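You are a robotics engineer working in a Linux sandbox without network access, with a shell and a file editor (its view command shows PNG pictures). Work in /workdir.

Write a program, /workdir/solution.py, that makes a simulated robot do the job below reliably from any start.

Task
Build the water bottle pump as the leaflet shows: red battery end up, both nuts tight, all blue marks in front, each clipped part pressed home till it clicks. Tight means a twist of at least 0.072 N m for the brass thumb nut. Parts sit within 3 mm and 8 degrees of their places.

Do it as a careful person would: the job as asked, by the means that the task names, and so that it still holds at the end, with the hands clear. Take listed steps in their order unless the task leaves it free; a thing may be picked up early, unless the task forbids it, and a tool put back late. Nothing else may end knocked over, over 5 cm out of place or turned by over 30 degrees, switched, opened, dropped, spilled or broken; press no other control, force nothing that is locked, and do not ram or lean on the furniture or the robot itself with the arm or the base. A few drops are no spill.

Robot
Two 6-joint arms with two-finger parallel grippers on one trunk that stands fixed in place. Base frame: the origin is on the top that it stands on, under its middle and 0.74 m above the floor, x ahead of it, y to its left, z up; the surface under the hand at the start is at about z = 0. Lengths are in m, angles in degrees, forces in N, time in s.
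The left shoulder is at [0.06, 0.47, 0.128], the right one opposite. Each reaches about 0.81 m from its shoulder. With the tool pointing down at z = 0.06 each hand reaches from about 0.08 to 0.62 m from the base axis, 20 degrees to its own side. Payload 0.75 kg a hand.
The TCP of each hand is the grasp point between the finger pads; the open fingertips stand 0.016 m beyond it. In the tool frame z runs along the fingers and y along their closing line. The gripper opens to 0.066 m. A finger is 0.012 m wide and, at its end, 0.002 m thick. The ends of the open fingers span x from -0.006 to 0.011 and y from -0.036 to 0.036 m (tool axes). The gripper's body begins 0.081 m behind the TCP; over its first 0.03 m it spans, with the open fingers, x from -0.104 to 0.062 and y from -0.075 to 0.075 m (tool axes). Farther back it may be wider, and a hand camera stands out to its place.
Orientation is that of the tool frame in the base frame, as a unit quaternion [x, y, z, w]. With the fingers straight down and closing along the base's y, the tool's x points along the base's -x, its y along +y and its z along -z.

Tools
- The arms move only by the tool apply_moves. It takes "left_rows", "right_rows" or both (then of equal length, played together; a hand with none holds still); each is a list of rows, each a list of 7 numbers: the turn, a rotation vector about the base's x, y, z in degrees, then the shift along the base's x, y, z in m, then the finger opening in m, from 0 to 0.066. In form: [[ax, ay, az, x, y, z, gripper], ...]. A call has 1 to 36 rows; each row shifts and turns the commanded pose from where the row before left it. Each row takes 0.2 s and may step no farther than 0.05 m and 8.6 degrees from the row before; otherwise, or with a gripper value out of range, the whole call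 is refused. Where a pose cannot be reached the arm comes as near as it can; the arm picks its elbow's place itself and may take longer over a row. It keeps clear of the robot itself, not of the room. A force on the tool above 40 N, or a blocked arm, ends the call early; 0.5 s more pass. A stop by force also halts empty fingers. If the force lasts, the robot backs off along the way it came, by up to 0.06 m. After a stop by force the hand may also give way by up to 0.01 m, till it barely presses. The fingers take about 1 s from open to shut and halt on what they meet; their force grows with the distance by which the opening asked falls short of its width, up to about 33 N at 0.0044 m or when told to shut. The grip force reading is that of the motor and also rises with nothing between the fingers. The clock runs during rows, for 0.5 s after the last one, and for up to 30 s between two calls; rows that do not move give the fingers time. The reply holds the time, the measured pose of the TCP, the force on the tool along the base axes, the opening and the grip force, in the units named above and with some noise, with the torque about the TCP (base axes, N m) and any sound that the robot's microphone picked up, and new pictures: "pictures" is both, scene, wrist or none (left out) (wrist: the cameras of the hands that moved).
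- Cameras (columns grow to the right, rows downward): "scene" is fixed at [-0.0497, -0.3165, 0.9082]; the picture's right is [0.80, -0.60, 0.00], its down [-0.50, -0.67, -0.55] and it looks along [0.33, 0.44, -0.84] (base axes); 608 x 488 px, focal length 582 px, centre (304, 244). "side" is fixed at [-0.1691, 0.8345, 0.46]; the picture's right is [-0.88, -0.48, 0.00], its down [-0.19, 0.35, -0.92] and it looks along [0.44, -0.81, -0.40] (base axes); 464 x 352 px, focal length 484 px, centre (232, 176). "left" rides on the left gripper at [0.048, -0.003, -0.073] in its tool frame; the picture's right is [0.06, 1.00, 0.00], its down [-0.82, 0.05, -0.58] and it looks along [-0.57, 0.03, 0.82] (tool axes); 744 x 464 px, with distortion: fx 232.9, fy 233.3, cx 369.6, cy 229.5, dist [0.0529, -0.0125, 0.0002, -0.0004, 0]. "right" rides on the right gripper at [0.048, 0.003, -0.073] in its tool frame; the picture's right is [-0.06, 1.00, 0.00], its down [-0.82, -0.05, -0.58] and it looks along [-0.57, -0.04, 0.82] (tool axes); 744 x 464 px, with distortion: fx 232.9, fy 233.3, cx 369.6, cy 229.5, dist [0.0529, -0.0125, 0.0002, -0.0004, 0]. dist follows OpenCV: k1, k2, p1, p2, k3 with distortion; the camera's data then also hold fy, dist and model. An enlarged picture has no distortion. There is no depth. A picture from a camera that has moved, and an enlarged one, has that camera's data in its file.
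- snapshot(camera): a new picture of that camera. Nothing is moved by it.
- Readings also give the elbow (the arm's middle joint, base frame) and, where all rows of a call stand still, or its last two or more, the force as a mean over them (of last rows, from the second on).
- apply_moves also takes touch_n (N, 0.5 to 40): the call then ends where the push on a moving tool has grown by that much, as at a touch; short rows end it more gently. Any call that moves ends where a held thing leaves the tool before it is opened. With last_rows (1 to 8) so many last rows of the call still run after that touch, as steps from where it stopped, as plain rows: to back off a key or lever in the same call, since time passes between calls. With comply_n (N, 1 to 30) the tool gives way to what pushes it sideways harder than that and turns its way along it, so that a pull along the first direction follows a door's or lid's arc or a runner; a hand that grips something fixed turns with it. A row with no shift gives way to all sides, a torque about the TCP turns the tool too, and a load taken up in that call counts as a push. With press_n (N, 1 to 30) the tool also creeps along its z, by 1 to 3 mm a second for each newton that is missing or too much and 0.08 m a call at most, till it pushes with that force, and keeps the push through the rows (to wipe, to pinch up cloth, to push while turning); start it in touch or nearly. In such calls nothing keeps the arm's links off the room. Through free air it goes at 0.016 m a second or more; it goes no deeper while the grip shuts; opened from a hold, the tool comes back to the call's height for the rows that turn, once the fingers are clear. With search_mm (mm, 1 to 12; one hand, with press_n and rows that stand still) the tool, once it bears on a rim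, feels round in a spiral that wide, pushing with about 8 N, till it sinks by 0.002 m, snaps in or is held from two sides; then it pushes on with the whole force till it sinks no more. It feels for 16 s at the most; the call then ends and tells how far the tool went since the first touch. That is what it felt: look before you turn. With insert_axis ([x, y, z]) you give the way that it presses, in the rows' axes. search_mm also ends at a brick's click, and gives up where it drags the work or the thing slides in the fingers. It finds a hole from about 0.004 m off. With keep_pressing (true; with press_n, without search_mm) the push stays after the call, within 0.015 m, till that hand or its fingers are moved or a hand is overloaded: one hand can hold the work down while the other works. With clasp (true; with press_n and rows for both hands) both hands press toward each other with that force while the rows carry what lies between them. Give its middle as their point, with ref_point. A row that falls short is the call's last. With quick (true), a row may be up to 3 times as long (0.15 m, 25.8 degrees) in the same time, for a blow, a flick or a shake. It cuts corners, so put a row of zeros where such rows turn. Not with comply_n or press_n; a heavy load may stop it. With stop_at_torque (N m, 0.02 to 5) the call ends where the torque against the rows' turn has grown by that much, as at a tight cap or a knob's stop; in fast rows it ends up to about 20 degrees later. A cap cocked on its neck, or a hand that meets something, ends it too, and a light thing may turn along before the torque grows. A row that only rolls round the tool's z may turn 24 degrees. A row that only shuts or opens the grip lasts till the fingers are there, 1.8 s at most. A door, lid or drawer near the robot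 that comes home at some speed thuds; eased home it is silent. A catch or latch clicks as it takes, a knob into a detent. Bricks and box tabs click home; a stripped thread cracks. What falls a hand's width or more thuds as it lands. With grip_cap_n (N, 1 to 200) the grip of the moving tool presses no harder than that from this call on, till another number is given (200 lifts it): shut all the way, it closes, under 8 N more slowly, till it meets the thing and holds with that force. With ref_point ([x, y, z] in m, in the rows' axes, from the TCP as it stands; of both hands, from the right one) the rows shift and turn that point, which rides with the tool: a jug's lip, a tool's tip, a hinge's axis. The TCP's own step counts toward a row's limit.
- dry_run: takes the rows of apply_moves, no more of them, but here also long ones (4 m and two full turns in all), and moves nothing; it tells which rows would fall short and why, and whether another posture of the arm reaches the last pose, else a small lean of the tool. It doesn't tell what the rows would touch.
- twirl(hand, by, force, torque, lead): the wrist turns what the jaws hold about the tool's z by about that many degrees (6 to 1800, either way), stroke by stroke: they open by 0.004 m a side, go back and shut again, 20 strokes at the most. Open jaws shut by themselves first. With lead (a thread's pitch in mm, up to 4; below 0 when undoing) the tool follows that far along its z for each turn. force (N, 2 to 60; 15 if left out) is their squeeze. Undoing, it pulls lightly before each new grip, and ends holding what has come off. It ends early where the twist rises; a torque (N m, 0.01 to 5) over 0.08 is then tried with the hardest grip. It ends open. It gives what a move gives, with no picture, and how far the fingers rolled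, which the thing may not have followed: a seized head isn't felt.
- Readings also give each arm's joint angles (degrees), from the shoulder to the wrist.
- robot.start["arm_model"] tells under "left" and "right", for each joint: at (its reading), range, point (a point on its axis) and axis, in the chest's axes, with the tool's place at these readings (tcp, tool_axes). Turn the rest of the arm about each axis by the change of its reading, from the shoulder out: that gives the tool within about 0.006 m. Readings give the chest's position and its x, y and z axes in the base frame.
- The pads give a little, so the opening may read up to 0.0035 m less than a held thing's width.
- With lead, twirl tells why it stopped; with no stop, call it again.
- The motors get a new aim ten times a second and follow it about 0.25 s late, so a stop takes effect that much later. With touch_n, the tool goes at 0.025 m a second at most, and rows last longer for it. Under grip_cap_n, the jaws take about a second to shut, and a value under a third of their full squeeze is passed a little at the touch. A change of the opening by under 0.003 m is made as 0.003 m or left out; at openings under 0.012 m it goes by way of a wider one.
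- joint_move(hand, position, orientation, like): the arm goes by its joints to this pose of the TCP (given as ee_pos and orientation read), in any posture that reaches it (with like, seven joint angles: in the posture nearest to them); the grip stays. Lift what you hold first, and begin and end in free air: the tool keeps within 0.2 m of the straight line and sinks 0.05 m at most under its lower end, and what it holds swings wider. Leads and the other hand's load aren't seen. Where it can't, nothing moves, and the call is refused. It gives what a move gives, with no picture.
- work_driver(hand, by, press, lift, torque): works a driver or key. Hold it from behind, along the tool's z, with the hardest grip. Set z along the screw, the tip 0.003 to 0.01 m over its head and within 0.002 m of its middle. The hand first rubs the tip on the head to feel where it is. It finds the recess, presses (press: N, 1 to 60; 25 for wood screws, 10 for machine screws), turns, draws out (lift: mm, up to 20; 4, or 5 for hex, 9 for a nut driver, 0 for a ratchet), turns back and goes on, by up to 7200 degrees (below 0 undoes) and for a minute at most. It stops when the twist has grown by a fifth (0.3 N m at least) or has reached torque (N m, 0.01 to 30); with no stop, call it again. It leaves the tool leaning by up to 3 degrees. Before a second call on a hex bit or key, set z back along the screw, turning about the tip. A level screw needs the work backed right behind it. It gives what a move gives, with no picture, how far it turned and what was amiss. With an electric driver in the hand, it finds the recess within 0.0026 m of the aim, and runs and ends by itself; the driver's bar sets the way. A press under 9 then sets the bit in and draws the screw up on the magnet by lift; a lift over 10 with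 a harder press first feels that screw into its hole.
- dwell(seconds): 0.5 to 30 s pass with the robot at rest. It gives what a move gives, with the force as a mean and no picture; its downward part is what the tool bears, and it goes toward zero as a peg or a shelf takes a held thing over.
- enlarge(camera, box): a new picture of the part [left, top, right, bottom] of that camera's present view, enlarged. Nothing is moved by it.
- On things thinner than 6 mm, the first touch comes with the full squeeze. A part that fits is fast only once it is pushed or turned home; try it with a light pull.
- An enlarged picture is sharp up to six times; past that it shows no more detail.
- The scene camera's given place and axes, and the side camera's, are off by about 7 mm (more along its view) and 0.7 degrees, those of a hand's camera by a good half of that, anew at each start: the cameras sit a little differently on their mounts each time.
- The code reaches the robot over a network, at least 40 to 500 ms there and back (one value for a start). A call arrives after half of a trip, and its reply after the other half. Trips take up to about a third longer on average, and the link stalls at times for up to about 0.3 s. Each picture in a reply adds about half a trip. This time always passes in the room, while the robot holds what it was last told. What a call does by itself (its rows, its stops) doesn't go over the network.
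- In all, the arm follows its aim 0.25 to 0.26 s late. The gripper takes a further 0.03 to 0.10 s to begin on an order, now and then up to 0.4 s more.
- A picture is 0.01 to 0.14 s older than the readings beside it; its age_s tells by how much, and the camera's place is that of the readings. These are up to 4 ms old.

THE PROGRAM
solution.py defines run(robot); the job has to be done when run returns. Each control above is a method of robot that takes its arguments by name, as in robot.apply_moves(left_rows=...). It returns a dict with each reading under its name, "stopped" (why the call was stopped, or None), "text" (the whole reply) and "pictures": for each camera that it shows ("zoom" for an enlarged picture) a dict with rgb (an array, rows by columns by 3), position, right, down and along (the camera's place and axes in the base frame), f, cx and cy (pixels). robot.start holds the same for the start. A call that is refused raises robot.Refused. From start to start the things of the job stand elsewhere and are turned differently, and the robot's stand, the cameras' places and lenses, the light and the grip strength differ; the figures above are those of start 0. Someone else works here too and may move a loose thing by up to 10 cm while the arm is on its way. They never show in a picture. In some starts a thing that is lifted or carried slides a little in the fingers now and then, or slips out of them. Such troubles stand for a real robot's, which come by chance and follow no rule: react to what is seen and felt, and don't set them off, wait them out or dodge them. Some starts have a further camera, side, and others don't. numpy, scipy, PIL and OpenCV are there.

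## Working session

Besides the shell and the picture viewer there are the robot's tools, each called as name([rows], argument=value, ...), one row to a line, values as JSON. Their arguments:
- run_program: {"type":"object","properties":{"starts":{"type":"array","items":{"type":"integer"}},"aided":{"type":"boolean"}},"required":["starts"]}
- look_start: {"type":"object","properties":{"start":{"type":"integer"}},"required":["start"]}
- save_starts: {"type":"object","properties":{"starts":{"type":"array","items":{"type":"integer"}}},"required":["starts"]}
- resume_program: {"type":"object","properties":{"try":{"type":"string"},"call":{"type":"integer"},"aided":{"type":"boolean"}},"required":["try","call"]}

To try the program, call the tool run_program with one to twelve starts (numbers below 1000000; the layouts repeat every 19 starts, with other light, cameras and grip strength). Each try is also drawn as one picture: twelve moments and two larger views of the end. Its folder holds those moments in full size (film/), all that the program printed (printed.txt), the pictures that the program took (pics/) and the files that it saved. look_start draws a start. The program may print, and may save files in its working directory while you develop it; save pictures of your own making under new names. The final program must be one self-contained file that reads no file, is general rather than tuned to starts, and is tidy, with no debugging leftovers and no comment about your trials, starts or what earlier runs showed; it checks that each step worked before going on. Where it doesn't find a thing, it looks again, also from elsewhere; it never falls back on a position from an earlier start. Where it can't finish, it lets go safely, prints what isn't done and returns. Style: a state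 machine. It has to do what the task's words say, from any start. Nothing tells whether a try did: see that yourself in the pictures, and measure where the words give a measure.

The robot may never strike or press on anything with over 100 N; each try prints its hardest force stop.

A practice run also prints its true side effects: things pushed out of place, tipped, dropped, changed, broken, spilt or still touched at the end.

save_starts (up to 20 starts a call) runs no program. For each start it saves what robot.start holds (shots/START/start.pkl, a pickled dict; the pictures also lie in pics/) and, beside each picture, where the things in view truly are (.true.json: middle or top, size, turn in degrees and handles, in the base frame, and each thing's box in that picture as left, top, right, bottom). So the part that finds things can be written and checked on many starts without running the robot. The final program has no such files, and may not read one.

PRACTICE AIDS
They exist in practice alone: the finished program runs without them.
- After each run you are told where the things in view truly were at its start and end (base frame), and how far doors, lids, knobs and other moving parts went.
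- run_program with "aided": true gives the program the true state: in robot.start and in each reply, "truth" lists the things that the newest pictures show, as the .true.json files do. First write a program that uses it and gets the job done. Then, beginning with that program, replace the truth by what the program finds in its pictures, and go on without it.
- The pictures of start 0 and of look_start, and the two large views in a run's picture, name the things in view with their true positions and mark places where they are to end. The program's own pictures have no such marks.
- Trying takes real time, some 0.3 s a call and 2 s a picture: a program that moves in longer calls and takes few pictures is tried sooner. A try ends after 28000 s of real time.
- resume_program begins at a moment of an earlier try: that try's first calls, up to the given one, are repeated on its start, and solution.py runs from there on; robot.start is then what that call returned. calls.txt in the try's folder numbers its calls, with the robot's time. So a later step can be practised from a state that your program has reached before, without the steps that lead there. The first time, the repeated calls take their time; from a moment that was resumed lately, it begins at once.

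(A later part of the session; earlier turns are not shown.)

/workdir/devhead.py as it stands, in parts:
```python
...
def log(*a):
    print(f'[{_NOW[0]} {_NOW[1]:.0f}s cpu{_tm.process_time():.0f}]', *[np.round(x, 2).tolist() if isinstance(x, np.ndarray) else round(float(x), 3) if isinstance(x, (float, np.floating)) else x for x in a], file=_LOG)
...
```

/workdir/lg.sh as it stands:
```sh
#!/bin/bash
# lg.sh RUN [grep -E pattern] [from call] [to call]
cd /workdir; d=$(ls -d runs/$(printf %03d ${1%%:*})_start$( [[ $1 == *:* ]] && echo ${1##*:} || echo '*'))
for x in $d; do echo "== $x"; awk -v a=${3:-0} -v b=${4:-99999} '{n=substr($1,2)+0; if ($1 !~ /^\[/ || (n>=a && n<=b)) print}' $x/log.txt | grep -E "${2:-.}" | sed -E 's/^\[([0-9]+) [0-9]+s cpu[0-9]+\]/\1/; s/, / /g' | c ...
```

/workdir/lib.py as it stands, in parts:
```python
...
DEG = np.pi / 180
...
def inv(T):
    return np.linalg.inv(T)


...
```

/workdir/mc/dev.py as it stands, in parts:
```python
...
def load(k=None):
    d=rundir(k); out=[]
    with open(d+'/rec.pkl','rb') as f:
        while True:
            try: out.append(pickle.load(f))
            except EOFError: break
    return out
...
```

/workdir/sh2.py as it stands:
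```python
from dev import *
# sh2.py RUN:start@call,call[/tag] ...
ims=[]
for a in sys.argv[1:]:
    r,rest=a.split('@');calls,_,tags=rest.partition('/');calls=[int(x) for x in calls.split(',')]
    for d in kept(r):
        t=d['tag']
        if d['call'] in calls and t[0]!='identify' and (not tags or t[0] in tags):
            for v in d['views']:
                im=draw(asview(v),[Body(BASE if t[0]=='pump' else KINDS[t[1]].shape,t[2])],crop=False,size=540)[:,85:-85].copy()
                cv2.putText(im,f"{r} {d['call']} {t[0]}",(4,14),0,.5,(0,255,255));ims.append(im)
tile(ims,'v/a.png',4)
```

run_program(starts=[139,143,144,145,146,147,148,149,150,151,152,153])

```text
start 139: the program ran to its end; ended at 2058 s after 915 calls; force stops 0; side effects: wp motor on the floor; picture: runs/053_start139/film.png
truly, at the start (base frame, m): red valve middle [0.202, 0.203, 0.017], turned 159.0 degrees; blue battery middle [0.334, 0.154, 0.042], turned 174.0 degrees; white spacer middle [0.31, 0.2, 0.043], turned -90.0 degrees; white spacer middle [0.31, 0.26, 0.043], turned -90.0 degrees; green circuit board middle [0.395, 0.2, 0.027], turned -90.0 degrees; blue lamp ring middle [0.185, -0.221, 0.011], turned 117.0 degrees; pump head middle [0.148, 0.351, 0.011], turned 178.0 degrees; pump motor middle [0.246, 0.0, 0.021], turned 163.0 degrees; brass thumb nut middle [0.247, -0.109, 0.014], turned 171.0 degrees; brass thumb nut middle [0.259, -0.173, 0.014], turned -151.0 degrees; black pump shell middle [0.448, -0.11, 0.038], turned 12.0 degrees; grey pump lid middle [0.32, -0.1, 0.022], turned -90.0 degrees; silver key middle [0.315, -0.269, 0.017], turned 114.0 degrees; steel spout middle [0.394, -0.203, 0.016], turned -166.0 degrees; pump base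 middle [0.345, 0.035, 0.067], turned -90.0 degrees; pump parts board middle [0.325, 0.035, 0.026], turned -90.0 degrees
truly, at the end (base frame, m): red valve middle [0.345, 0.047, 0.057], turned -40.0 degrees; blue battery middle [0.345, 0.02, 0.082], turned 69.0 degrees; white spacer middle [0.31, 0.2, 0.043], turned -90.0 degrees; white spacer middle [0.31, 0.26, 0.043], turned -90.0 degrees; green circuit board middle [0.395, 0.2, 0.027], turned -90.0 degrees; blue lamp ring middle [0.185, -0.221, 0.011], turned 117.0 degrees; pump head middle [0.345, 0.047, 0.066], turned 27.0 degrees; pump motor middle [-0.553, -0.549, -0.728], turned -21.0 degrees; brass thumb nut middle [0.247, -0.109, 0.014], turned 171.0 degrees; brass thumb nut middle [0.259, -0.173, 0.014], turned -151.0 degrees; black pump shell middle [0.448, -0.11, 0.038], turned 12.0 degrees; grey pump lid middle [0.305, -0.163, 0.022], turned -90.0 degrees; silver key middle [0.315, -0.269, 0.017], turned 114.0 degrees; steel spout middle [0.394, -0.203, 0.016], turned -166.0 degrees; tea towel middle [0.291, 0.482, 0.02], its own corners [[0.404, 0.407, 0.029], [0.404, 0.556, 0.005], [0.19, 0.556, 0.005], [0.182, 0.411, 0.024]], 25% lying open; white towel tub middle [0.293, 0.48, 0.025], turned -90.0 degrees
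Not finished (the motor was not where it was expected). Not fitted: motor, spacer, spacer, circuit, nut, nut, shell, lid, spout, ring, key

start 143: the program ran to its end; ended at 2136 s after 1120 calls; force stops 0; side effects: none; picture: runs/053_start143/film.png
truly, at the start (base frame, m): red valve middle [0.343, 0.157, 0.017], turned 37.0 degrees; blue battery middle [0.31, 0.185, 0.042], turned -90.0 degrees; white spacer middle [0.31, 0.25, 0.043], turned -90.0 degrees; white spacer middle [0.31, 0.31, 0.043], turned -90.0 degrees; green circuit board middle [0.395, 0.25, 0.027], turned -90.0 degrees; blue lamp ring middle [0.102, -0.135, 0.004], turned 158.0 degrees; pump head middle [0.302, 0.38, 0.02], turned 173.0 degrees; pump motor middle [0.257, 0.386, 0.021], turned 13.0 degrees; brass thumb nut middle [0.258, 0.003, 0.014], turned -179.0 degrees; brass thumb nut middle [0.239, -0.124, 0.014], turned -177.0 degrees; black pump shell middle [0.42, -0.071, 0.038], turned 25.0 degrees; grey pump lid middle [0.32, -0.05, 0.022], turned -90.0 degrees; silver key middle [0.277, -0.15, 0.017], turned 124.0 degrees; steel spout middle [0.382, -0.186, 0.016], turned 142.0 degrees; pump base middle [0.345, 0.085, 0.067], turned -90.0 degrees; pump parts board middle [0.325, 0.085, 0.026], turned -90.0 degrees
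truly, at the end (base frame, m): red valve middle [0.345, 0.096, 0.057], turned -8.0 degrees; blue battery middle [0.345, 0.07, 0.082], turned -88.0 degrees; white spacer middle [0.345, 0.119, 0.082], turned 46.0 degrees; white spacer middle [0.345, 0.051, 0.082], turned -155.0 degrees; green circuit board middle [0.344, 0.085, 0.121], turned -91.0 degrees; blue lamp ring middle [0.345, 0.069, 0.153], turned -48.0 degrees; pump head middle [0.345, 0.096, 0.066], turned -135.0 degrees; pump motor middle [0.345, 0.096, 0.092], turned 175.0 degrees; brass thumb nut middle [0.345, 0.051, 0.123], turned -37.0 degrees; brass thumb nut middle [0.345, 0.119, 0.123], turned 55.0 degrees; black pump shell middle [0.345, 0.085, 0.09], turned -90.0 degrees; grey pump lid middle [0.345, 0.085, 0.145], turned -90.0 degrees; silver key middle [0.345, 0.069, 0.16], turned -117.0 degrees; steel spout middle [0.345, 0.144, 0.177], turned -90.0 degrees; tea towel middle [0.291, 0.532, 0.02], its own corners [[0.404, 0.457, 0.029], [0.404, 0.606, 0.005], [0.19, 0.606, 0.005], [0.182, 0.461, 0.024]], 25% lying open; white towel tub middle [0.293, 0.53, 0.025], turned -90.0 degrees

start 144: the program ran to its end; ended at 2912 s after 1317 calls; force stops 0; side effects: none; picture: runs/053_start144/film.png
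truly, at the start (base frame, m): red valve middle [0.272, 0.296, 0.017], turned 65.0 degrees; blue battery middle [0.31, 0.185, 0.042], turned -90.0 degrees; white spacer middle [0.31, 0.25, 0.043], turned -90.0 degrees; white spacer middle [0.31, 0.31, 0.043], turned -90.0 degrees; green circuit board middle [0.395, 0.25, 0.027], turned -90.0 degrees; blue lamp ring middle [0.28, -0.158, 0.013], turned -55.0 degrees; pump head middle [0.481, 0.248, 0.013], turned 90.0 degrees; pump motor middle [0.407, 0.359, 0.021], turned -65.0 degrees; brass thumb nut middle [0.24, -0.015, 0.014], turned -90.0 degrees; brass thumb nut middle [0.225, -0.123, 0.014], turned 25.0 degrees; black pump shell middle [0.458, 0.132, 0.038], turned -118.0 degrees; grey pump lid middle [0.124, -0.117, 0.013], turned 133.0 degrees; silver key middle [0.306, -0.243, 0.008], turned 65.0 degrees; steel spout middle [0.428, -0.186, 0.015], turned 40.0 degrees; pump base middle [0.345, 0.085, 0.067], turned -90.0 degrees; pump parts board middle [0.325, 0.085, 0.026], turned -90.0 degrees
truly, at the end (base frame, m): red valve middle [0.346, 0.096, 0.057], turned 141.0 degrees; blue battery middle [0.345, 0.07, 0.082], turned -133.0 degrees; white spacer middle [0.345, 0.119, 0.082], turned 48.0 degrees; white spacer middle [0.345, 0.051, 0.082], turned 96.0 degrees; green circuit board middle [0.345, 0.085, 0.121], turned -91.0 degrees; blue lamp ring middle [0.346, 0.069, 0.153], turned 177.0 degrees; pump head middle [0.346, 0.096, 0.066], turned -1.0 degrees; pump motor middle [0.346, 0.096, 0.092], turned 14.0 degrees; brass thumb nut middle [0.346, 0.119, 0.123], turned -81.0 degrees; brass thumb nut middle [0.346, 0.051, 0.123], turned -42.0 degrees; black pump shell middle [0.346, 0.085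, 0.09], turned -91.0 degrees; grey pump lid middle [0.346, 0.085, 0.145], turned -90.0 degrees; silver key middle [0.345, 0.069, 0.16], turned -146.0 degrees; steel spout middle [0.346, 0.144, 0.177], turned -91.0 degrees; tea towel middle [0.291, 0.532, 0.02], its own corners [[0.404, 0.457, 0.029], [0.404, 0.606, 0.005], [0.19, 0.606, 0.005], [0.182, 0.461, 0.024]], 25% lying open; white towel tub middle [0.293, 0.53, 0.025], turned -90.0 degrees

start 145: the program ran to its end; ended at 1803 s after 949 calls; force stops 0; side effects: none; picture: runs/053_start145/film.png
truly, at the start (base frame, m): red valve middle [0.278, 0.197, 0.017], turned -72.0 degrees; blue battery middle [0.31, 0.135, 0.042], turned -90.0 degrees; white spacer middle [0.31, 0.2, 0.043], turned -90.0 degrees; white spacer middle [0.31, 0.26, 0.043], turned -90.0 degrees; green circuit board middle [0.395, 0.2, 0.027], turned -90.0 degrees; blue lamp ring middle [0.118, -0.203, 0.004], turned -168.0 degrees; pump head middle [0.163, 0.354, 0.013], turned -127.0 degrees; pump motor middle [0.208, 0.133, 0.021], turned -57.0 degrees; brass thumb nut middle [0.24, -0.065, 0.014], turned -90.0 degrees; brass thumb nut middle [0.24, -0.12, 0.014], turned -90.0 degrees; black pump shell middle [0.433, -0.13, 0.038], turned -178.0 degrees; grey pump lid middle [0.32, -0.1, 0.022], turned -90.0 degrees; silver key middle [0.321, -0.291, 0.008], turned -176.0 degrees; steel spout middle [0.385, -0.215, 0.016], turned -171.0 degrees; pump base middle [0.345, 0.035, 0.067], turned -90.0 degrees; pump parts board middle [0.325, 0.035, 0.026], turned -90.0 degrees
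truly, at the end (base frame, m): red valve middle [0.346, 0.045, 0.057], turned 17.0 degrees; blue battery middle [0.345, 0.019, 0.082], turned 164.0 degrees; white spacer middle [0.345, 0.0, 0.082], turned -23.0 degrees; white spacer middle [0.346, 0.069, 0.082], turned -143.0 degrees; green circuit board middle [0.345, 0.034, 0.121], turned -91.0 degrees; blue lamp ring middle [0.345, 0.019, 0.153], turned 53.0 degrees; pump head middle [0.345, 0.046, 0.066], turned -61.0 degrees; pump motor middle [0.345, 0.046, 0.092], turned 79.0 degrees; brass thumb nut middle [0.345, 0.001, 0.123], turned 136.0 degrees; brass thumb nut middle [0.345, 0.069, 0.123], turned 87.0 degrees; black pump shell middle [0.345, 0.035, 0.09], turned -89.0 degrees; grey pump lid middle [0.345, 0.035, 0.145], turned -89.0 degrees; silver key middle [0.346, 0.019, 0.16], turned 10.0 degrees; steel spout middle [0.341, 0.093, 0.177], turned -83.0 degrees; tea towel middle [0.291, 0.482, 0.02], its own corners [[0.404, 0.407, 0.029], [0.404, 0.556, 0.005], [0.19, 0.556, 0.005], [0.182, 0.411, 0.024]], 25% lying open; white towel tub middle [0.293, 0.48, 0.025], turned -90.0 degrees

start 146: the program ran to its end; ended at 1633 s after 632 calls; force stops 0; side effects: none; picture: runs/053_start146/film.png
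truly, at the start (base frame, m): red valve middle [0.253, 0.326, 0.017], turned -168.0 degrees; blue battery middle [0.291, 0.198, 0.042], turned 102.0 degrees; white spacer middle [0.31, 0.25, 0.043], turned -90.0 degrees; white spacer middle [0.31, 0.31, 0.043], turned -90.0 degrees; green circuit board middle [0.395, 0.25, 0.027], turned -90.0 degrees; blue lamp ring middle [0.349, -0.128, 0.013], turned -88.0 degrees; pump head middle [0.386, 0.337, 0.02], turned 35.0 degrees; pump motor middle [0.366, 0.175, 0.021], turned 150.0 degrees; brass thumb nut middle [0.269, -0.031, 0.014], turned 159.0 degrees; brass thumb nut middle [0.251, -0.122, 0.014], turned -123.0 degrees; black pump shell middle [0.436, -0.029, 0.038], turned -178.0 degrees; grey pump lid middle [0.32, -0.05, 0.022], turned -90.0 degrees; silver key middle [0.196, -0.155, 0.017], turned -171.0 degrees; steel spout middle [0.395, -0.165, 0.038], turned -90.0 degrees; pump base middle [0.345, 0.085, 0.067], turned -90.0 degrees; pump parts board middle [0.325, 0.085, 0.026], turned -90.0 degrees
truly, at the end (base frame, m): red valve middle [0.346, 0.095, 0.057], turned 57.0 degrees; blue battery middle [0.345, 0.069, 0.082], turned -121.0 degrees; white spacer middle [0.346, 0.118, 0.083], turned 41.0 degrees; white spacer middle [0.346, 0.05, 0.083], turned -148.0 degrees; green circuit board middle [0.344, 0.084, 0.122], turned -90.0 degrees; blue lamp ring middle [0.349, -0.128, 0.013], turned -88.0 degrees; pump head middle [0.345, 0.096, 0.066], turned 154.0 degrees; pump motor middle [0.345, 0.096, 0.092], turned -122.0 degrees; brass thumb nut middle [0.269, -0.031, 0.014], turned 159.0 degrees; brass thumb nut middle [0.334, 0.129, 0.014], turned -147.0 degrees; black pump shell middle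 [0.436, -0.029, 0.038], turned -178.0 degrees; grey pump lid middle [0.32, -0.05, 0.022], turned -90.0 degrees; silver key middle [0.196, -0.155, 0.017], turned -171.0 degrees; steel spout middle [0.395, -0.165, 0.038], turned -90.0 degrees; tea towel middle [0.291, 0.532, 0.02], its own corners [[0.404, 0.457, 0.029], [0.404, 0.606, 0.005], [0.19, 0.606, 0.005], [0.182, 0.461, 0.024]], 25% lying open; white towel tub middle [0.293, 0.53, 0.025], turned -90.0 degrees
Not finished (there is no way to bring the nut to its seat). Not fitted: nut, nut, shell, lid, spout, ring, key

start 147: the program ran to its end; ended at 2160 s after 1190 calls; force stops 0; side effects: none; picture: runs/053_start147/film.png
truly, at the start (base frame, m): red valve middle [0.25, 0.023, 0.017], turned -121.0 degrees; blue battery middle [0.31, 0.185, 0.042], turned -90.0 degrees; white spacer middle [0.31, 0.25, 0.043], turned -90.0 degrees; white spacer middle [0.31, 0.31, 0.043], turned -90.0 degrees; green circuit board middle [0.395, 0.25, 0.027], turned -90.0 degrees; blue lamp ring middle [0.271, -0.158, 0.013], turned -169.0 degrees; pump head middle [0.254, 0.287, 0.02], turned 23.0 degrees; pump motor middle [0.274, 0.091, 0.021], turned -155.0 degrees; brass thumb nut middle [0.24, -0.015, 0.014], turned -90.0 degrees; brass thumb nut middle [0.246, -0.109, 0.014], turned 174.0 degrees; black pump shell middle [0.414, -0.025, 0.038], turned 83.0 degrees; grey pump lid middle [0.32, -0.05, 0.022], turned -90.0 degrees; silver key middle [0.14, -0.152, 0.008], turned -67.0 degrees; steel spout middle [0.44, -0.14, 0.014], turned 134.0 degrees; pump base middle [0.345, 0.085, 0.067], turned -90.0 degrees; pump parts board middle [0.325, 0.085, 0.026], turned -90.0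 degrees
truly, at the end (base frame, m): red valve middle [0.345, 0.096, 0.058], turned 91.0 degrees; blue battery middle [0.345, 0.07, 0.082], turned -130.0 degrees; white spacer middle [0.344, 0.052, 0.082], turned -143.0 degrees; white spacer middle [0.345, 0.12, 0.082], turned 21.0 degrees; green circuit board middle [0.344, 0.086, 0.121], turned -90.0 degrees; blue lamp ring middle [0.345, 0.07, 0.153], turned 127.0 degrees; pump head middle [0.345, 0.097, 0.066], turned 175.0 degrees; pump motor middle [0.345, 0.097, 0.092], turned 65.0 degrees; brass thumb nut middle [0.345, 0.12, 0.123], turned 23.0 degrees; brass thumb nut middle [0.345, 0.052, 0.123], turned -176.0 degrees; black pump shell middle [0.345, 0.086, 0.09], turned -90.0 degrees; grey pump lid middle [0.345, 0.086, 0.145], turned -90.0 degrees; silver key middle [0.345, 0.07, 0.16], turned -8.0 degrees; steel spout middle [0.344, 0.144, 0.177], turned -89.0 degrees; tea towel middle [0.291, 0.532, 0.02], its own corners [[0.404, 0.457, 0.029], [0.404, 0.606, 0.005], [0.19, 0.606, 0.005], [0.182, 0.461, 0.024]], 25% lying open; white towel tub middle [0.293, 0.53, 0.025], turned -90.0 degrees

start 148: the program ran to its end; ended at 2136 s after 1087 calls; force stops 0; side effects: none; picture: runs/053_start148/film.png
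truly, at the start (base frame, m): red valve middle [0.294, 0.128, 0.017], turned -22.0 degrees; blue battery middle [0.31, 0.185, 0.042], turned -90.0 degrees; white spacer middle [0.31, 0.25, 0.043], turned -90.0 degrees; white spacer middle [0.31, 0.31, 0.043], turned -90.0 degrees; green circuit board middle [0.395, 0.25, 0.027], turned -90.0 degrees; blue lamp ring middle [0.344, -0.239, 0.009], turned 163.0 degrees; pump head middle [0.177, 0.267, 0.015], turned -84.0 degrees; pump motor middle [0.202, 0.203, 0.021], turned 27.0 degrees; brass thumb nut middle [0.256, -0.041, 0.014], turned -76.0 degrees; brass thumb nut middle [0.247, -0.082, 0.014], turned -60.0 degrees; black pump shell middle [0.381, -0.158, 0.056], turned 177.0 degrees; grey pump lid middle [0.169, -0.069, 0.018], turned 88.0 degrees; silver key middle [0.256, -0.167, 0.016], turned -174.0 degrees; steel spout middle [0.416, 0.094, 0.016], turned 120.0 degrees; pump base middle [0.345, 0.085, 0.067], turned -90.0 degrees; pump parts board middle [0.325, 0.085, 0.026], turned -90.0 degrees
truly, at the end (base frame, m): red valve middle [0.346, 0.095, 0.057], turned -99.0 degrees; blue battery middle [0.345, 0.069, 0.082], turned 14.0 degrees; white spacer middle [0.346, 0.118, 0.082], turned 41.0 degrees; white spacer middle [0.345, 0.05, 0.082], turned 91.0 degrees; green circuit board middle [0.345, 0.085, 0.121], turned -90.0 degrees; blue lamp ring middle [0.346, 0.069, 0.153], turned -15.0 degrees; pump head middle [0.345, 0.096, 0.066], turned 157.0 degrees; pump motor middle [0.345, 0.096, 0.092], turned -120.0 degrees; brass thumb nut middle [0.345, 0.051, 0.123], turned 1.0 degrees; brass thumb nut middle [0.345, 0.119, 0.123], turned -69.0 degrees; black pump shell middle [0.345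, 0.085, 0.09], turned -90.0 degrees; grey pump lid middle [0.345, 0.085, 0.145], turned -90.0 degrees; silver key middle [0.345, 0.069, 0.16], turned -118.0 degrees; steel spout middle [0.346, 0.144, 0.177], turned -90.0 degrees; tea towel middle [0.291, 0.532, 0.02], its own corners [[0.404, 0.457, 0.029], [0.404, 0.606, 0.005], [0.19, 0.606, 0.005], [0.182, 0.461, 0.024]], 25% lying open; white towel tub middle [0.293, 0.53, 0.025], turned -90.0 degrees

start 149: the program ran to its end; ended at 2362 s after 1156 calls; force stops 0; side effects: none; picture: runs/053_start149/film.png
truly, at the start (base frame, m): red valve middle [0.362, 0.17, 0.017], turned -103.0 degrees; blue battery middle [0.291, 0.173, 0.042], turned 65.0 degrees; white spacer middle [0.31, 0.25, 0.043], turned -90.0 degrees; white spacer middle [0.31, 0.31, 0.043], turned -90.0 degrees; green circuit board middle [0.395, 0.25, 0.027], turned -90.0 degrees; blue lamp ring middle [0.35, -0.227, 0.012], turned -68.0 degrees; pump head middle [0.14, 0.346, 0.011], turned -77.0 degrees; pump motor middle [0.271, 0.116, 0.021], turned 1.0 degrees; brass thumb nut middle [0.264, -0.018, 0.014], turned 3.0 degrees; brass thumb nut middle [0.26, -0.098, 0.014], turned 44.0 degrees; black pump shell middle [0.444, 0.083, 0.038], turned 77.0 degrees; grey pump lid middle [0.32, -0.05, 0.022], turned -90.0 degrees; silver key middle [0.265, -0.136, 0.017], turned -27.0 degrees; steel spout middle [0.469, -0.097, 0.011], turned -99.0 degrees; pump base middle [0.345, 0.085, 0.067], turned -90.0 degrees; pump parts board middle [0.325, 0.085, 0.026], turned -90.0 degrees
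truly, at the end (base frame, m): red valve middle [0.345, 0.096, 0.057], turned 137.0 degrees; blue battery middle [0.345, 0.07, 0.082], turned -162.0 degrees; white spacer middle [0.345, 0.119, 0.082], turned -136.0 degrees; white spacer middle [0.345, 0.052, 0.082], turned -156.0 degrees; green circuit board middle [0.344, 0.085, 0.121], turned -91.0 degrees; blue lamp ring middle [0.344, 0.07, 0.153], turned 64.0 degrees; pump head middle [0.345, 0.096, 0.066], turned -98.0 degrees; pump motor middle [0.345, 0.096, 0.092], turned 27.0 degrees; brass thumb nut middle [0.345, 0.051, 0.123], turned 100.0 degrees; brass thumb nut middle [0.345, 0.119, 0.123], turned -46.0 degrees; black pump shell middle [0.345, 0.085, 0.09], turned -92.0 degrees; grey pump lid middle [0.345, 0.085, 0.145], turned -92.0 degrees; silver key middle [0.344, 0.069, 0.16], turned -50.0 degrees; steel spout middle [0.347, 0.144, 0.177], turned -92.0 degrees; tea towel middle [0.291, 0.532, 0.02], its own corners [[0.404, 0.457, 0.029], [0.404, 0.606, 0.005], [0.19, 0.606, 0.005], [0.182, 0.461, 0.024]], 25% lying open; white towel tub middle [0.293, 0.53, 0.025], turned -90.0 degrees

start 150: the program ran to its end; ended at 2260 s after 1119 calls; force stops 0; side effects: none; picture: runs/053_start150/film.png
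truly, at the start (base frame, m): red valve middle [0.446, 0.244, 0.017], turned -175.0 degrees; blue battery middle [0.298, 0.159, 0.042], turned -98.0 degrees; white spacer middle [0.31, 0.2, 0.043], turned -90.0 degrees; white spacer middle [0.31, 0.26, 0.043], turned -90.0 degrees; green circuit board middle [0.395, 0.2, 0.027], turned -90.0 degrees; blue lamp ring middle [0.352, -0.251, 0.013], turned 2.0 degrees; pump head middle [0.364, 0.333, 0.02], turned 57.0 degrees; pump motor middle [0.247, 0.32, 0.021], turned 52.0 degrees; brass thumb nut middle [0.24, -0.065, 0.014], turned -90.0 degrees; brass thumb nut middle [0.24, -0.12, 0.014], turned -90.0 degrees; black pump shell middle [0.448, 0.023, 0.038], turned -126.0 degrees; grey pump lid middle [0.319, -0.087, 0.022], turned 31.0 degrees; silver key middle [0.314, -0.191, 0.017], turned 34.0 degrees; steel spout middle [0.435, -0.09, 0.016], turned -151.0 degrees; pump base middle [0.345, 0.035, 0.067], turned -90.0 degrees; pump parts board middle [0.325, 0.035, 0.026], turned -90.0 degrees
truly, at the end (base frame, m): red valve middle [0.346, 0.046, 0.057], turned 98.0 degrees; blue battery middle [0.345, 0.02, 0.082], turned -114.0 degrees; white spacer middle [0.344, 0.001, 0.082], turned 132.0 degrees; white spacer middle [0.344, 0.07, 0.082], turned -144.0 degrees; green circuit board middle [0.344, 0.036, 0.121], turned -90.0 degrees; blue lamp ring middle [0.345, 0.019, 0.153], turned -50.0 degrees; pump head middle [0.345, 0.046, 0.066], turned -135.0 degrees; pump motor middle [0.345, 0.046, 0.092], turned 118.0 degrees; brass thumb nut middle [0.345, 0.001, 0.123], turned -20.0 degrees; brass thumb nut middle [0.345, 0.069, 0.123], turned 136.0 degrees; black pump shell middle [0.345, 0.035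, 0.09], turned -91.0 degrees; grey pump lid middle [0.345, 0.035, 0.145], turned -91.0 degrees; silver key middle [0.273, 0.044, 0.017], turned -178.0 degrees; steel spout middle [0.346, 0.094, 0.177], turned -92.0 degrees; tea towel middle [0.291, 0.482, 0.02], its own corners [[0.404, 0.407, 0.029], [0.404, 0.556, 0.005], [0.19, 0.556, 0.005], [0.182, 0.411, 0.024]], 25% lying open; white towel tub middle [0.293, 0.48, 0.025], turned -90.0 degrees
Not finished (there is no way to bring the key to its seat). Not fitted: key

start 151: the program ran to its end; ended at 2330 s after 1272 calls; force stops 0; side effects: none; picture: runs/053_start151/film.png
truly, at the start (base frame, m): red valve middle [0.264, 0.114, 0.017], turned -128.0 degrees; blue battery middle [0.31, 0.135, 0.042], turned -90.0 degrees; white spacer middle [0.31, 0.2, 0.043], turned -90.0 degrees; white spacer middle [0.31, 0.26, 0.043], turned -90.0 degrees; green circuit board middle [0.395, 0.2, 0.027], turned -90.0 degrees; blue lamp ring middle [0.316, -0.284, 0.01], turned 106.0 degrees; pump head middle [0.284, 0.051, 0.02], turned 11.0 degrees; pump motor middle [0.195, 0.182, 0.021], turned 28.0 degrees; brass thumb nut middle [0.24, -0.065, 0.014], turned -90.0 degrees; brass thumb nut middle [0.24, -0.12, 0.014], turned -90.0 degrees; black pump shell middle [0.458, -0.015, 0.038], turned 96.0 degrees; grey pump lid middle [0.332, -0.149, 0.022], turned -55.0 degrees; silver key middle [0.204, -0.176, 0.017], turned -95.0 degrees; steel spout middle [0.439, -0.129, 0.016], turned -114.0 degrees; pump base middle [0.345, 0.035, 0.067], turned -90.0 degrees; pump parts board middle [0.325, 0.035, 0.026], turned -90.0 degrees
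truly, at the end (base frame, m): red valve middle [0.346, 0.046, 0.057], turned -50.0 degrees; blue battery middle [0.345, 0.019, 0.082], turned -64.0 degrees; white spacer middle [0.346, 0.068, 0.082], turned 43.0 degrees; white spacer middle [0.344, 0.0, 0.082], turned 115.0 degrees; green circuit board middle [0.345, 0.035, 0.121], turned -92.0 degrees; blue lamp ring middle [0.346, 0.019, 0.153], turned -174.0 degrees; pump head middle [0.345, 0.046, 0.066], turned -9.0 degrees; pump motor middle [0.345, 0.046, 0.092], turned -93.0 degrees; brass thumb nut middle [0.344, 0.001, 0.123], turned 13.0 degrees; brass thumb nut middle [0.346, 0.069, 0.123], turned 52.0 degrees; black pump shell middle [0.345, 0.035, 0.09], turned -90.0 degrees; grey pump lid middle [0.345, 0.035, 0.145], turned -89.0 degrees; silver key middle [0.345, 0.019, 0.16], turned 72.0 degrees; steel spout middle [0.344, 0.094, 0.177], turned -89.0 degrees; tea towel middle [0.291, 0.482, 0.02], its own corners [[0.404, 0.407, 0.029], [0.404, 0.556, 0.005], [0.19, 0.556, 0.005], [0.182, 0.411, 0.024]], 25% lying open; white towel tub middle [0.293, 0.48, 0.025], turned -90.0 degrees

start 152: the program ran to its end; ended at 1723 s after 934 calls; force stops 0; side effects: none; picture: runs/053_start152/film.png
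truly, at the start (base frame, m): red valve middle [0.343, 0.182, 0.017], turned -21.0 degrees; blue battery middle [0.297, 0.214, 0.042], turned 35.0 degrees; white spacer middle [0.31, 0.25, 0.043], turned -90.0 degrees; white spacer middle [0.31, 0.31, 0.043], turned -90.0 degrees; green circuit board middle [0.395, 0.25, 0.027], turned -90.0 degrees; blue lamp ring middle [0.327, -0.161, 0.013], turned -132.0 degrees; pump head middle [0.277, 0.409, 0.016], turned -47.0 degrees; pump motor middle [0.408, 0.337, 0.021], turned -145.0 degrees; brass thumb nut middle [0.24, -0.015, 0.014], turned -90.0 degrees; brass thumb nut middle [0.24, -0.07, 0.014], turned -90.0 degrees; black pump shell middle [0.437, -0.036, 0.038], turned 108.0 degrees; grey pump lid middle [0.312, -0.068, 0.022], turned -74.0 degrees; silver key middle [0.165, -0.171, 0.008], turned 10.0 degrees; steel spout middle [0.461, -0.191, 0.013], turned -1.0 degrees; tea towel middle [0.291, 0.532, 0.02], its own corners [[0.404, 0.457, 0.029], [0.404, 0.606, 0.005], [0.19, 0.606, 0.005], [0.182, 0.461, 0.024]], 25% lying open; white towel tub middle [0.293, 0.53, 0.025], turned -90.0 degrees
truly, at the end (base frame, m): red valve middle [0.345, 0.096, 0.057], turned -63.0 degrees; blue battery middle [0.345, 0.07, 0.082], turned -160.0 degrees; white spacer middle [0.345, 0.119, 0.082], turned -135.0 degrees; white spacer middle [0.345, 0.051, 0.082], turned -153.0 degrees; green circuit board middle [0.345, 0.084, 0.121], turned -90.0 degrees; blue lamp ring middle [0.345, 0.07, 0.153], turned -178.0 degrees; pump head middle [0.345, 0.096, 0.066], turned 128.0 degrees; pump motor middle [0.345, 0.096, 0.092], turned -123.0 degrees; brass thumb nut middle [0.346, 0.051, 0.123], turned -82.0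 degrees; brass thumb nut middle [0.345, 0.119, 0.123], turned -63.0 degrees; black pump shell middle [0.345, 0.085, 0.09], turned -87.0 degrees; grey pump lid middle [0.345, 0.085, 0.145], turned -88.0 degrees; silver key middle [0.346, 0.069, 0.16], turned -140.0 degrees; steel spout middle [0.342, 0.144, 0.177], turned -87.0 degrees; tea towel middle [0.291, 0.532, 0.02], its own corners [[0.404, 0.457, 0.029], [0.404, 0.606, 0.005], [0.19, 0.606, 0.005], [0.182, 0.461, 0.024]], 25% lying open; white towel tub middle [0.293, 0.53, 0.025], turned -90.0 degrees

start 153: the program ran to its end; ended at 1814 s after 1008 calls; force stops 0; side effects: none; picture: runs/053_start153/film.png
truly, at the start (base frame, m): red valve middle [0.258, 0.033, 0.017], turned 173.0 degrees; blue battery middle [0.3, 0.205, 0.042], turned 109.0 degrees; white spacer middle [0.31, 0.25, 0.043], turned -90.0 degrees; white spacer middle [0.31, 0.31, 0.043], turned -90.0 degrees; green circuit board middle [0.395, 0.25, 0.027], turned -90.0 degrees; blue lamp ring middle [0.354, -0.236, 0.009], turned 103.0 degrees; pump head middle [0.203, 0.235, 0.02], turned -34.0 degrees; pump motor middle [0.422, 0.345, 0.021], turned -33.0 degrees; brass thumb nut middle [0.269, -0.051, 0.014], turned 146.0 degrees; brass thumb nut middle [0.256, -0.093, 0.014], turned -54.0 degrees; black pump shell middle [0.453, 0.046, 0.038], turned 82.0 degrees; grey pump lid middle [0.32, -0.05, 0.022], turned -90.0 degrees; silver key middle [0.279, -0.147, 0.017], turned -37.0 degrees; steel spout middle [0.465, -0.122, 0.013], turned -98.0 degrees; pump base middle [0.345, 0.085, 0.067], turned -90.0 degrees; pump parts board middle [0.325, 0.085, 0.026], turned -90.0 degrees
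truly, at the end (base frame, m): red valve middle [0.346, 0.096, 0.057], turned -79.0 degrees; blue battery middle [0.345, 0.069, 0.082], turned 81.0 degrees; white spacer middle [0.346, 0.118, 0.082], turned 35.0 degrees; white spacer middle [0.345, 0.05, 0.082], turned -159.0 degrees; green circuit board middle [0.345, 0.084, 0.121], turned -91.0 degrees; blue lamp ring middle [0.344, 0.068, 0.153], turned -81.0 degrees; pump head middle [0.345, 0.096, 0.066], turned -171.0 degrees; pump motor middle [0.345, 0.096, 0.092], turned -162.0 degrees; brass thumb nut middle [0.345, 0.051, 0.123], turned -129.0 degrees; brass thumb nut middle [0.345, 0.119, 0.123], turned 69.0 degrees; black pump shell middle [0.345, 0.085, 0.09], turned -91.0 degrees; grey pump lid middle [0.345, 0.085, 0.145], turned -90.0 degrees; silver key middle [0.345, 0.069, 0.16], turned -77.0 degrees; steel spout middle [0.345, 0.144, 0.177], turned -90.0 degrees; tea towel middle [0.291, 0.532, 0.02], its own corners [[0.404, 0.457, 0.029], [0.404, 0.606, 0.005], [0.19, 0.606, 0.005], [0.182, 0.461, 0.024]], 25% lying open; white towel tub middle [0.293, 0.53, 0.025], turned -90.0 degrees
```

```bash
cd /workdir; cp -r src src_ctx14b; for d in runs/053_*; do echo "$d snaps $(grep -c 'heard: .*snap' $d/log.txt) drops: $(grep DROP $d/log.txt | awk '{printf "%s ", $5}')"; grep TROUBLE $d/log.txt | grep -v '(test)' | sed -E 's/^\[([0-9]+) [0-9]+s cpu[0-9]+\] TROUBLE/ \1/' | awk '{k=$0; sub(/^ [0-9]+ /,"",k); if(!(k in n)) {f[k]=$1; o[++m]=k}; n[k]++} END{for(i=1;i<=m;i++) print "    ", f[o[i]], n[o[i]]"x", substr(o[i],1,70)}'; done; W=150 ./lg.sh 53:145 "spout" | tail -22
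```

```text
runs/053_start139 snaps 1 drops: valve motor motor 
     415 13x the motor was not where it was expected
runs/053_start143 snaps 6 drops: battery head motor motor nut 
     130 1x stopped in row 4 (left hand): the held thing left the tool; the comman
     204 1x the head has been moved
     212 1x the head was not where it was expected
     279 1x stopped in row 22 (left hand): the held thing left the tool; the comma
     364 1x the left arm has fallen short
runs/053_start144 snaps 6 drops: motor motor spacer nut nut key 
     166 1x the head has been moved
     570 1x the nut was not where it was expected
     614 1x the left hand has met something
     1157 12x there is no way to bring the key to its seat
runs/053_start145 snaps 6 drops: motor nut 
runs/053_start146 snaps 2 drops: motor motor nut 
     550 1x the nut was not where it was expected
     556 13x there is no way to bring the nut to its seat
runs/053_start147 snaps 6 drops: motor motor spacer key 
     868 1x the left hand has met something
     1136 1x the key was not where it was expected
runs/053_start148 snaps 6 drops: battery motor motor nut 
     417 1x the spacer has been moved
runs/053_start149 snaps 6 drops: motor motor nut nut 
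runs/053_start150 snaps 5 drops: motor motor nut key 
     995 1x the key was not where it was expected
     1023 14x there is no way to bring the key to its seat
runs/053_start151 snaps 6 drops: head motor motor nut spout ring 
     245 1x the head was not where it was expected
     858 1x the shell was not where it was expected
     875 1x the fingers missed the shell
runs/053_start152 snaps 6 drops: 
     206 1x the motor was not where it was expected
runs/053_start153 snaps 6 drops: motor motor spout 
78 identify spout 0.234 2 0.617 [210.19 120.01 3.62]
78 identify spout 0.508 2 0.982 [362.26 -257.68 20.73]
78 identified spout
806 STATE locating spout 
810 inspect spout 0.524 [-0.15 0.42 4.86] [390.23 -226.12 21.81] [0.95 0.21 -0.25]
810 STATE taking spout 
810 plan spout 2.02 r(36,-24 t14@-91 x@98 p90 c0.0 o4.5) r(25,1 t50@113 x@120 p90 c0.0 o7.0) l(24,3 t40@-60 x@-166 p0 c0.0 o7.0) l(35,5 t0@0 x@-91 p0 
815 last look spout 0.385 301 [0.03 -0.0 0.24 -0.0 -0.62 -0.53]
822 hold spout [1.0 1.04 0.74] 0.477 229 [-0.37 0.11 0.74 -1.29 -0.22 2.06] 13.3
822 STATE carrying spout 
822 plan spout 1.684 held r(25,1 t51@114 x@121 p91 c0 o7.0) l(24,3 t37@-84 x@-175 p15 c0.0 o7.0) l(35,5 t15@-91 x@-91 p15 c0.0 o3.0)
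828 gauge spout [1.0 0.8 0.59] 0.4 412 [3.89 -0.19 -0.63 2.5 0.62 -2.91] 13.3
831 last look spout 0.467 190 [0.06 0.04 0.07 0.03 -0.3 0.21]
839 hold spout [1.0 0.84 0.66] 0.625 105 [-1.03 -0.23 -0.04 0.03 0.6 0.04] 6.1
839 STATE carrying spout 
839 plan spout 0.191 held l(35,6 t15@-87 x@-91 p15 c0 o3.0)
848 gauge spout [1.0 1.36 1.26] 0.484 392 [-0.5 0.96 1.04 0.47 -0.64 -0.16] 6.1
862 sunk spout 0 2.164
862 STATE releasing spout 
867 STATE checking spout 
872 RESULT spout 0.646 [0.53 0.28 6.31 -0.34 0.43 -0.66]
872 STATE going_on spout 
```

```bash
cd /workdir && W=170 ./lg.sh 53:150 "key" | grep -v STATE | head -24; W=170 ./lg.sh 53:146 "nut" 500| grep -v STATE | head -14
```

```text
== runs/053_start150
77 identify key 0.349 1 0.411 [264.68 315.18 19.33]
77 identify key 0.348 3 0.267 [425.1 -97.8 12.29]
77 identify key 0.66 1 0.866 [320.75 -187.6 2.4]
77 identified key
993 inspect key 0.045 [-3.38 -1.14 -4.52] [318.06 -189.72 4.78] [-0.06 0.24 0.97]
995 identify key 0.541 1 0.681 [283.09 -160.22 9.38]
995 identified key
995 TROUBLE the key was not where it was expected
1001 inspect key 0.722 [-4.76 3.09 1.09] [274.85 -154.46 15.91] [-0.53 0.0 0.85]
1001 plan key 0.407 r(28,-16 t17@152 x@-28 p15 c0.0 o7.0) r(35,1 t15@89 x@89 p15 c0.0 o3.0)
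1004 last look key 0.61 159 [0.03 0.07 0.01 0.25 0.47 -0.54]
1011 hold key [1.0 0.96 0.73] 0.577 120 [-0.28 1.24 -0.01 0.43 -0.04 0.54] 21.8
1011 plan key 0.254 held r(35,1 t14@91 x@89 p14 c0 o3.0)
1011 DROP key 22 36
1018 identify key 0.7 1 0.798 [280.09 44.79 21.52]
1018 identified key
1023 inspect key 0.762 [0.55 -0.22 1.72] [280.64 44.87 16.25] [-0.0 -0.0 -1.0]
1023 plan key inf
1023 plan key inf
1023 plan key inf
1023 TROUBLE there is no way to bring the key to its seat
1029 inspect key 0.814 [0.05 -0.06 -0.44] [280.68 44.81 15.81] [-0.0 -0.0 -1.0]
1029 plan key inf
== runs/053_start146
502 inspect nut 0.676 [1.06 0.08 -0.4] [194.6 -41.05 13.92] [-0.0 -0.0 1.0]
502 plan nut 0.376 l(19,-4 t0@179 x@177 p0 c0.0 o7.0) l(33,11 t0@0 x@-180 p0 c0.0 o3.0)
506 last look nut 0.632 122 [-0.02 0.0 0.0 -0.06 -0.06 0.06]
513 hold nut [1.0 0.96 0.83] 0.644 73 [0.08 0.09 -0.03 -0.68 0.22 -0.63] 12.6
513 plan nut 0.108 held l(33,11 t0@43 x@90 p0 c0 o3.0)
513 DROP nut 14 16
523 RESULT nut 0.0 [-0.99 0.43 -0.02 5.12 -5.4 6.2]
529 RESULT nut 0.0 [3.71 -4.09 0.01 3.5 0.69 0.93]
531 identify nut 0.583 1 0.998 [298.44 112.17 17.11]
531 identified nut
535 inspect nut 0.764 [-0.45 0.47 -1.74] [300.95 116.67 15.32] [-1.0 0.0 -0.0]
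535 shove nut 0.585 [31.43 42.68 0.0] 0.0 l(28,10 t30@-30 x@116 p87 c0 o7.0)
548 inspect nut 0.0 [-1.14 -1.2 9.31] [328.27 154.12 24.62] [-1.0 -0.0 0.01]
```

```bash
cd /workdir && export OMP_NUM_THREADS=1 OPENBLAS_NUM_THREADS=1; W=150 ./lg.sh 53:145 "." 848 872 | grep -v STATE; for d in runs/04[4578]_* runs/05[13]_*; do grep -q "RESULT spout" $d/log.txt && echo "${d:6:2}:${d##*start} $(grep 'plan spout.*held' $d/log.txt | tail -1 | sed -E 's/.* ([lr])\([0-9,-]+ t([0-9]+)@[-0-9]+ x@([-0-9]+) p.*/\1 t\2 x\3/') n$(grep -c 'sunk spout' $d/log.txt) $(grep 'RESULT spout' $d/log.txt | awk '{printf "%s", $9}')"; done | sort -k2,2 -k4,4 -k3,3 | paste - - - | column -t -s$'\t'; python3 sh2.py 53:145@848,872/gauge,result
```

```text
== runs/053_start145
848 gauge spout [1.0 1.36 1.26] 0.484 392 [-0.5 0.96 1.04 0.47 -0.64 -0.16] 6.1
848 pump 0.538 416 [0.12 0.15 0.43 -0.05 0.08 -0.22] [0.0 0.0 -0.32 0.22 -0.38 0.08]
849   approach 16.75 [3.18 1.17 -1.14] [-0.28 -0.31 0.14] [3.3 -3.0 1.9]
850   approach 13.75 [1.12 0.98 -1.67] [-0.04 -0.23 0.12] [4.2 -5.1 2.4]
851   approach 10.75 [0.72 0.5 -0.77] [-0.05 -0.24 0.11] [2.9 -5.2 2.2]
852   approach 16.75 [0.61 0.25 -0.57] [-0.05 -0.24 0.14] [-2.8 3.1 0.3]
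853   approach 13.75 [0.11 0.07 0.02] [-0.05 -0.24 0.13] [2.9 -4.6 1.2]
854   approach 10.75 [0.62 -0.75 1.65] [-0.22 -0.39 0.22] [3.7 -3.2 1.9]
855   approach 16.75 [-0.44 0.32 -1.99] [0.03 -0.16 0.12] [3.5 -3.6 -0.4]
856   approach 13.75 [0.11 -0.24 0.62] [-0.05 -0.24 0.13] [3.9 -4.0 0.9]
857   approach 10.75 [0.21 -0.02 0.92] [-0.05 -0.24 0.12] [4.2 -4.4 1.1]
858   sink 4.0 [-0.08 -0.08 8.07] [4.4 -4.6 1.4] 
859   sink 5.4 [0.33 -0.26 3.69] [3.7 -4.5 1.7] 
860   sink 4.0 [0.19 -0.52 2.32] [4.2 -3.5 3.7] 
861   sink 4.0 [0.42 -0.56 2.27] [3.7 -2.7 6.0] 
862   sink 6.5 [0.89 -1.38 2.16] [3.0 -1.6 9.7] 
862 sunk spout 0 2.164
863   press 8 [-0.08 2.13 -0.23] [-0.8 1.8 8.3] 
864   press 14 [0.37 2.46 -0.43] [-0.2 -1.6 13.6] 
865    > apply_moves {} None ["left joints allow a turn about the tool's z of: [310.0 -30.0]" 'heard: snap']
865   press 20 [-0.74 4.06 -3.09] [-0.9 1.7 16.1] snap
872 pump 0.622 451 [0.09 0.17 0.61 0.21 0.31 -0.22] [0.0 0.0 0.11 0.17 -0.3 -0.22]
872 RESULT spout 0.646 [0.53 0.28 6.31 -0.34 0.43 -0.66]bash: column: command not found
```

View /workdir/v/a.png

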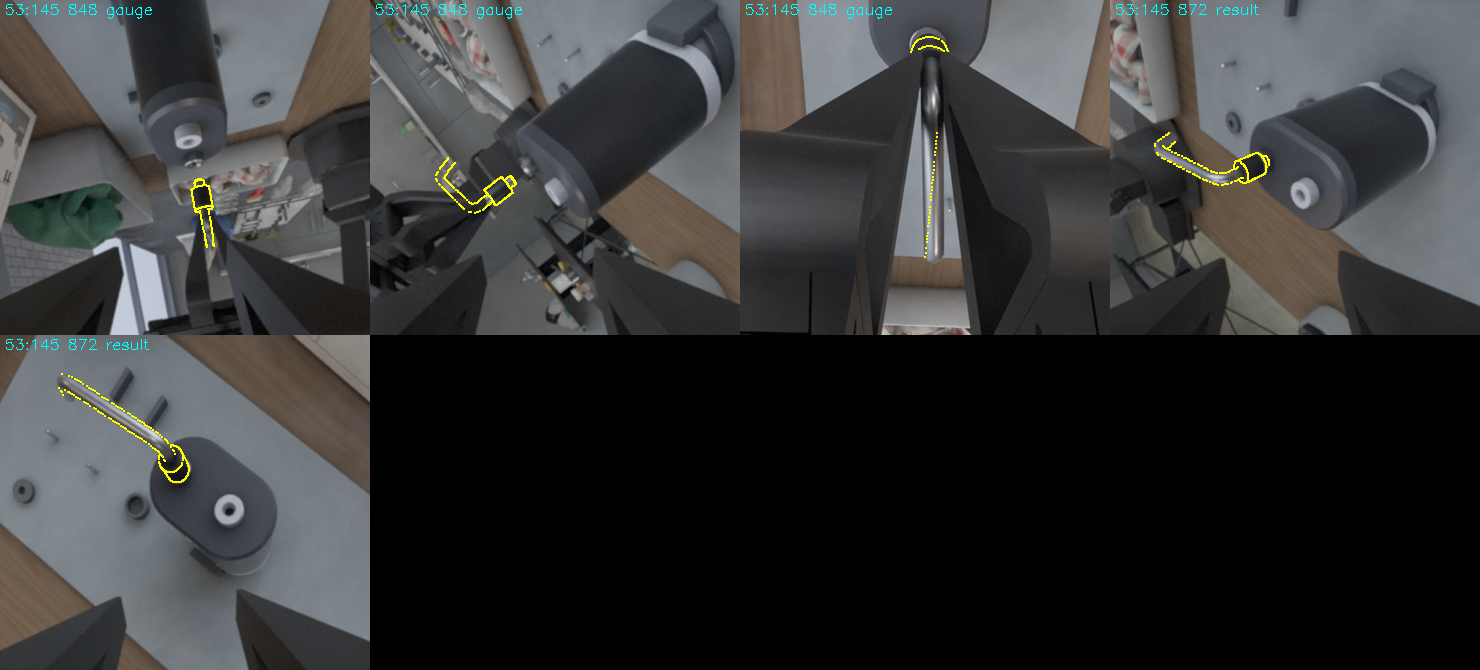

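```bash
cd /workdir && export OMP_NUM_THREADS=1 OPENBLAS_NUM_THREADS=1; cat > t43.py <<'E'
from dev import *
import re
rows=[]
for d in sorted(glob.glob('runs/04[4578]_*')+glob.glob('runs/05[1-9]_*')):
    if not os.path.exists(d+'/log.txt'): continue
    L=open(d+'/log.txt').read()
    res=re.findall(r'RESULT spout \S+ \[\S+ \S+ (\S+),',L);rel=re.findall(r'\[(\d+) [^\]]*\] STATE releasing spout',L)
    lid=re.findall(r'RESULT lid \S+ \[\S+ \S+ (\S+),',L)
    if not res or not os.path.exists(f'{d}/ck_{rel[0]}.pkl'): continue
    C=pickle.load(open(f'{d}/ck_{rel[0]}.pkl','rb'))
    a=[a for a in C['arms'] if a[3] is not None][0][0]
    H=inv(a['hold']);y=H[:3,1]*np.sign(H[0,1])
    pl=re.findall(r'plan spout.*held.* ([lr])\([\d,-]+ t(\d+)@(\S+) x@(\S+) p',L)[-1]
    rows.append((pl[0],int(np.sign(int(pl[3]))),round(int(pl[1])/15)*15*int(np.sign(int(pl[2]))),d[6:8]+':'+d.split('start')[1],round(-np.arctan2(y[1],y[0])/DEG,1),res,lid[-1]))
for k,r in enumerate(sorted(rows)): print(f'{r[0]}{r[1]:+d} {r[2]:3d} {r[3]:7s} inhand {r[4]:5.1f} res {",".join(r[5]):12s}',end='\n' if k%3==2 else '|')
x=np.array([(r[4],float(r[5][0])) for r in rows if len(r[5])==1]);print();print(np.corrcoef(x.T)[0,1],x.std(0),x.mean(0),np.polyfit(*x.T,1),(x.sum(1)).std())
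E
python3 t43.py
```

```text
l-1 -15 53:145  inhand  -1.4 res 6.31        |l-1   0 44:86   inhand   1.8 res -1.73       |l-1   0 44:87   inhand   1.6 res -0.71       
l-1   0 44:88   inhand  -0.6 res 0.44        |l-1   0 44:90   inhand   0.2 res -0.03       |l-1   0 44:91   inhand   0.4 res 0.78        
l-1   0 44:93   inhand  -0.1 res 0.68        |l-1   0 44:94   inhand  -0.6 res -5.84,-1.14 |l-1   0 44:95   inhand   0.4 res -0.16       
l-1   0 44:96   inhand   0.6 res 0.72        |l-1   0 44:97   inhand   2.2 res -0.12       |l-1   0 45:100  inhand   2.9 res 0.87        
l-1   0 45:101  inhand  -0.3 res 0.17        |l-1   0 45:103  inhand   0.7 res 0.45        |l-1   0 45:104  inhand  -0.3 res 1.37        
l-1   0 45:71   inhand   0.6 res 1.19        |l-1   0 45:77   inhand   1.1 res 0.54        |l-1   0 45:78   inhand   0.9 res -0.06       
l-1   0 45:81   inhand   0.2 res -0.06       |l-1   0 45:98   inhand   2.3 res -1.29       |l-1   0 45:99   inhand   0.1 res -0.71       
l-1   0 47:105  inhand   1.0 res -0.38       |l-1   0 47:107  inhand   0.9 res -0.01       |l-1   0 47:109  inhand   1.1 res 3.98        
l-1   0 47:110  inhand   0.2 res 0.82        |l-1   0 47:112  inhand  -0.0 res -0.01       |l-1   0 47:113  inhand   0.6 res 0.61        
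l-1   0 47:114  inhand   0.2 res -0.02       |l-1   0 47:115  inhand   2.3 res -1.2        |l-1   0 47:116  inhand  -0.3 res -0.9,1.41   
l-1   0 48:106  inhand   0.8 res -0.99       |l-1   0 48:117  inhand   0.5 res 0.85        |l-1   0 48:118  inhand  -0.2 res 0.66        
l-1   0 48:119  inhand  -1.1 res -0.07       |l-1   0 48:120  inhand  -0.2 res 0.65        |l-1   0 48:122  inhand   0.3 res 0.51,0.5,0.74,0.35
l-1   0 48:123  inhand  -0.1 res 0.32        |l-1   0 48:124  inhand   0.5 res 0.05        |l-1   0 48:125  inhand   0.8 res -0.29       
l-1   0 51:131  inhand   0.4 res -0.06       |l-1   0 51:132  inhand   0.6 res -0.01       |l-1   0 51:133  inhand  -0.4 res 0.14        
l-1   0 51:134  inhand   0.5 res 0.17,0.01   |l-1   0 51:135  inhand   0.4 res 0.14        |l-1   0 51:136  inhand  -0.2 res 0.87        
l-1   0 51:137  inhand   0.3 res -0.22       |l-1   0 51:138  inhand   0.7 res -0.06       |l-1   0 51:141  inhand   0.1 res 0.88        
l-1   0 53:143  inhand   0.1 res 0.32        |l-1   0 53:144  inhand   0.7 res 0.55        |l-1   0 53:147  inhand  -0.8 res 0.7         
l-1   0 53:148  inhand   1.3 res -0.58       |l-1   0 53:150  inhand   0.8 res -1.91       |l-1   0 53:152  inhand  -2.3 res -5.81,0.2   
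l-1  15 45:102  inhand   1.7 res -0.33       |l-1  15 45:76   inhand   0.2 res -0.18       |l-1  15 51:140  inhand  -0.1 res 0.36        
l+1  15 44:92   inhand   0.6 res -1.1        |l+1  15 48:111  inhand   0.6 res -0.09       |l+1  15 48:121  inhand  -0.2 res 1.1         
l+1  15 48:130  inhand   1.6 res 1.1,0.38    |l+1  15 53:149  inhand  -2.5 res -0.43       |r-1  30 53:151  inhand   0.5 res -0.53       
r-1  45 44:89   inhand   1.8 res 0.08        |r+1  45 47:108  inhand  -0.1 res -0.54       |r+1  45 53:153  inhand   0.2 res 1.73,-34.23,0.16

-0.3294289075744621 [0.9  1.17] [0.46 0.22] [-0.43  0.41] 1.2183127717328208
```

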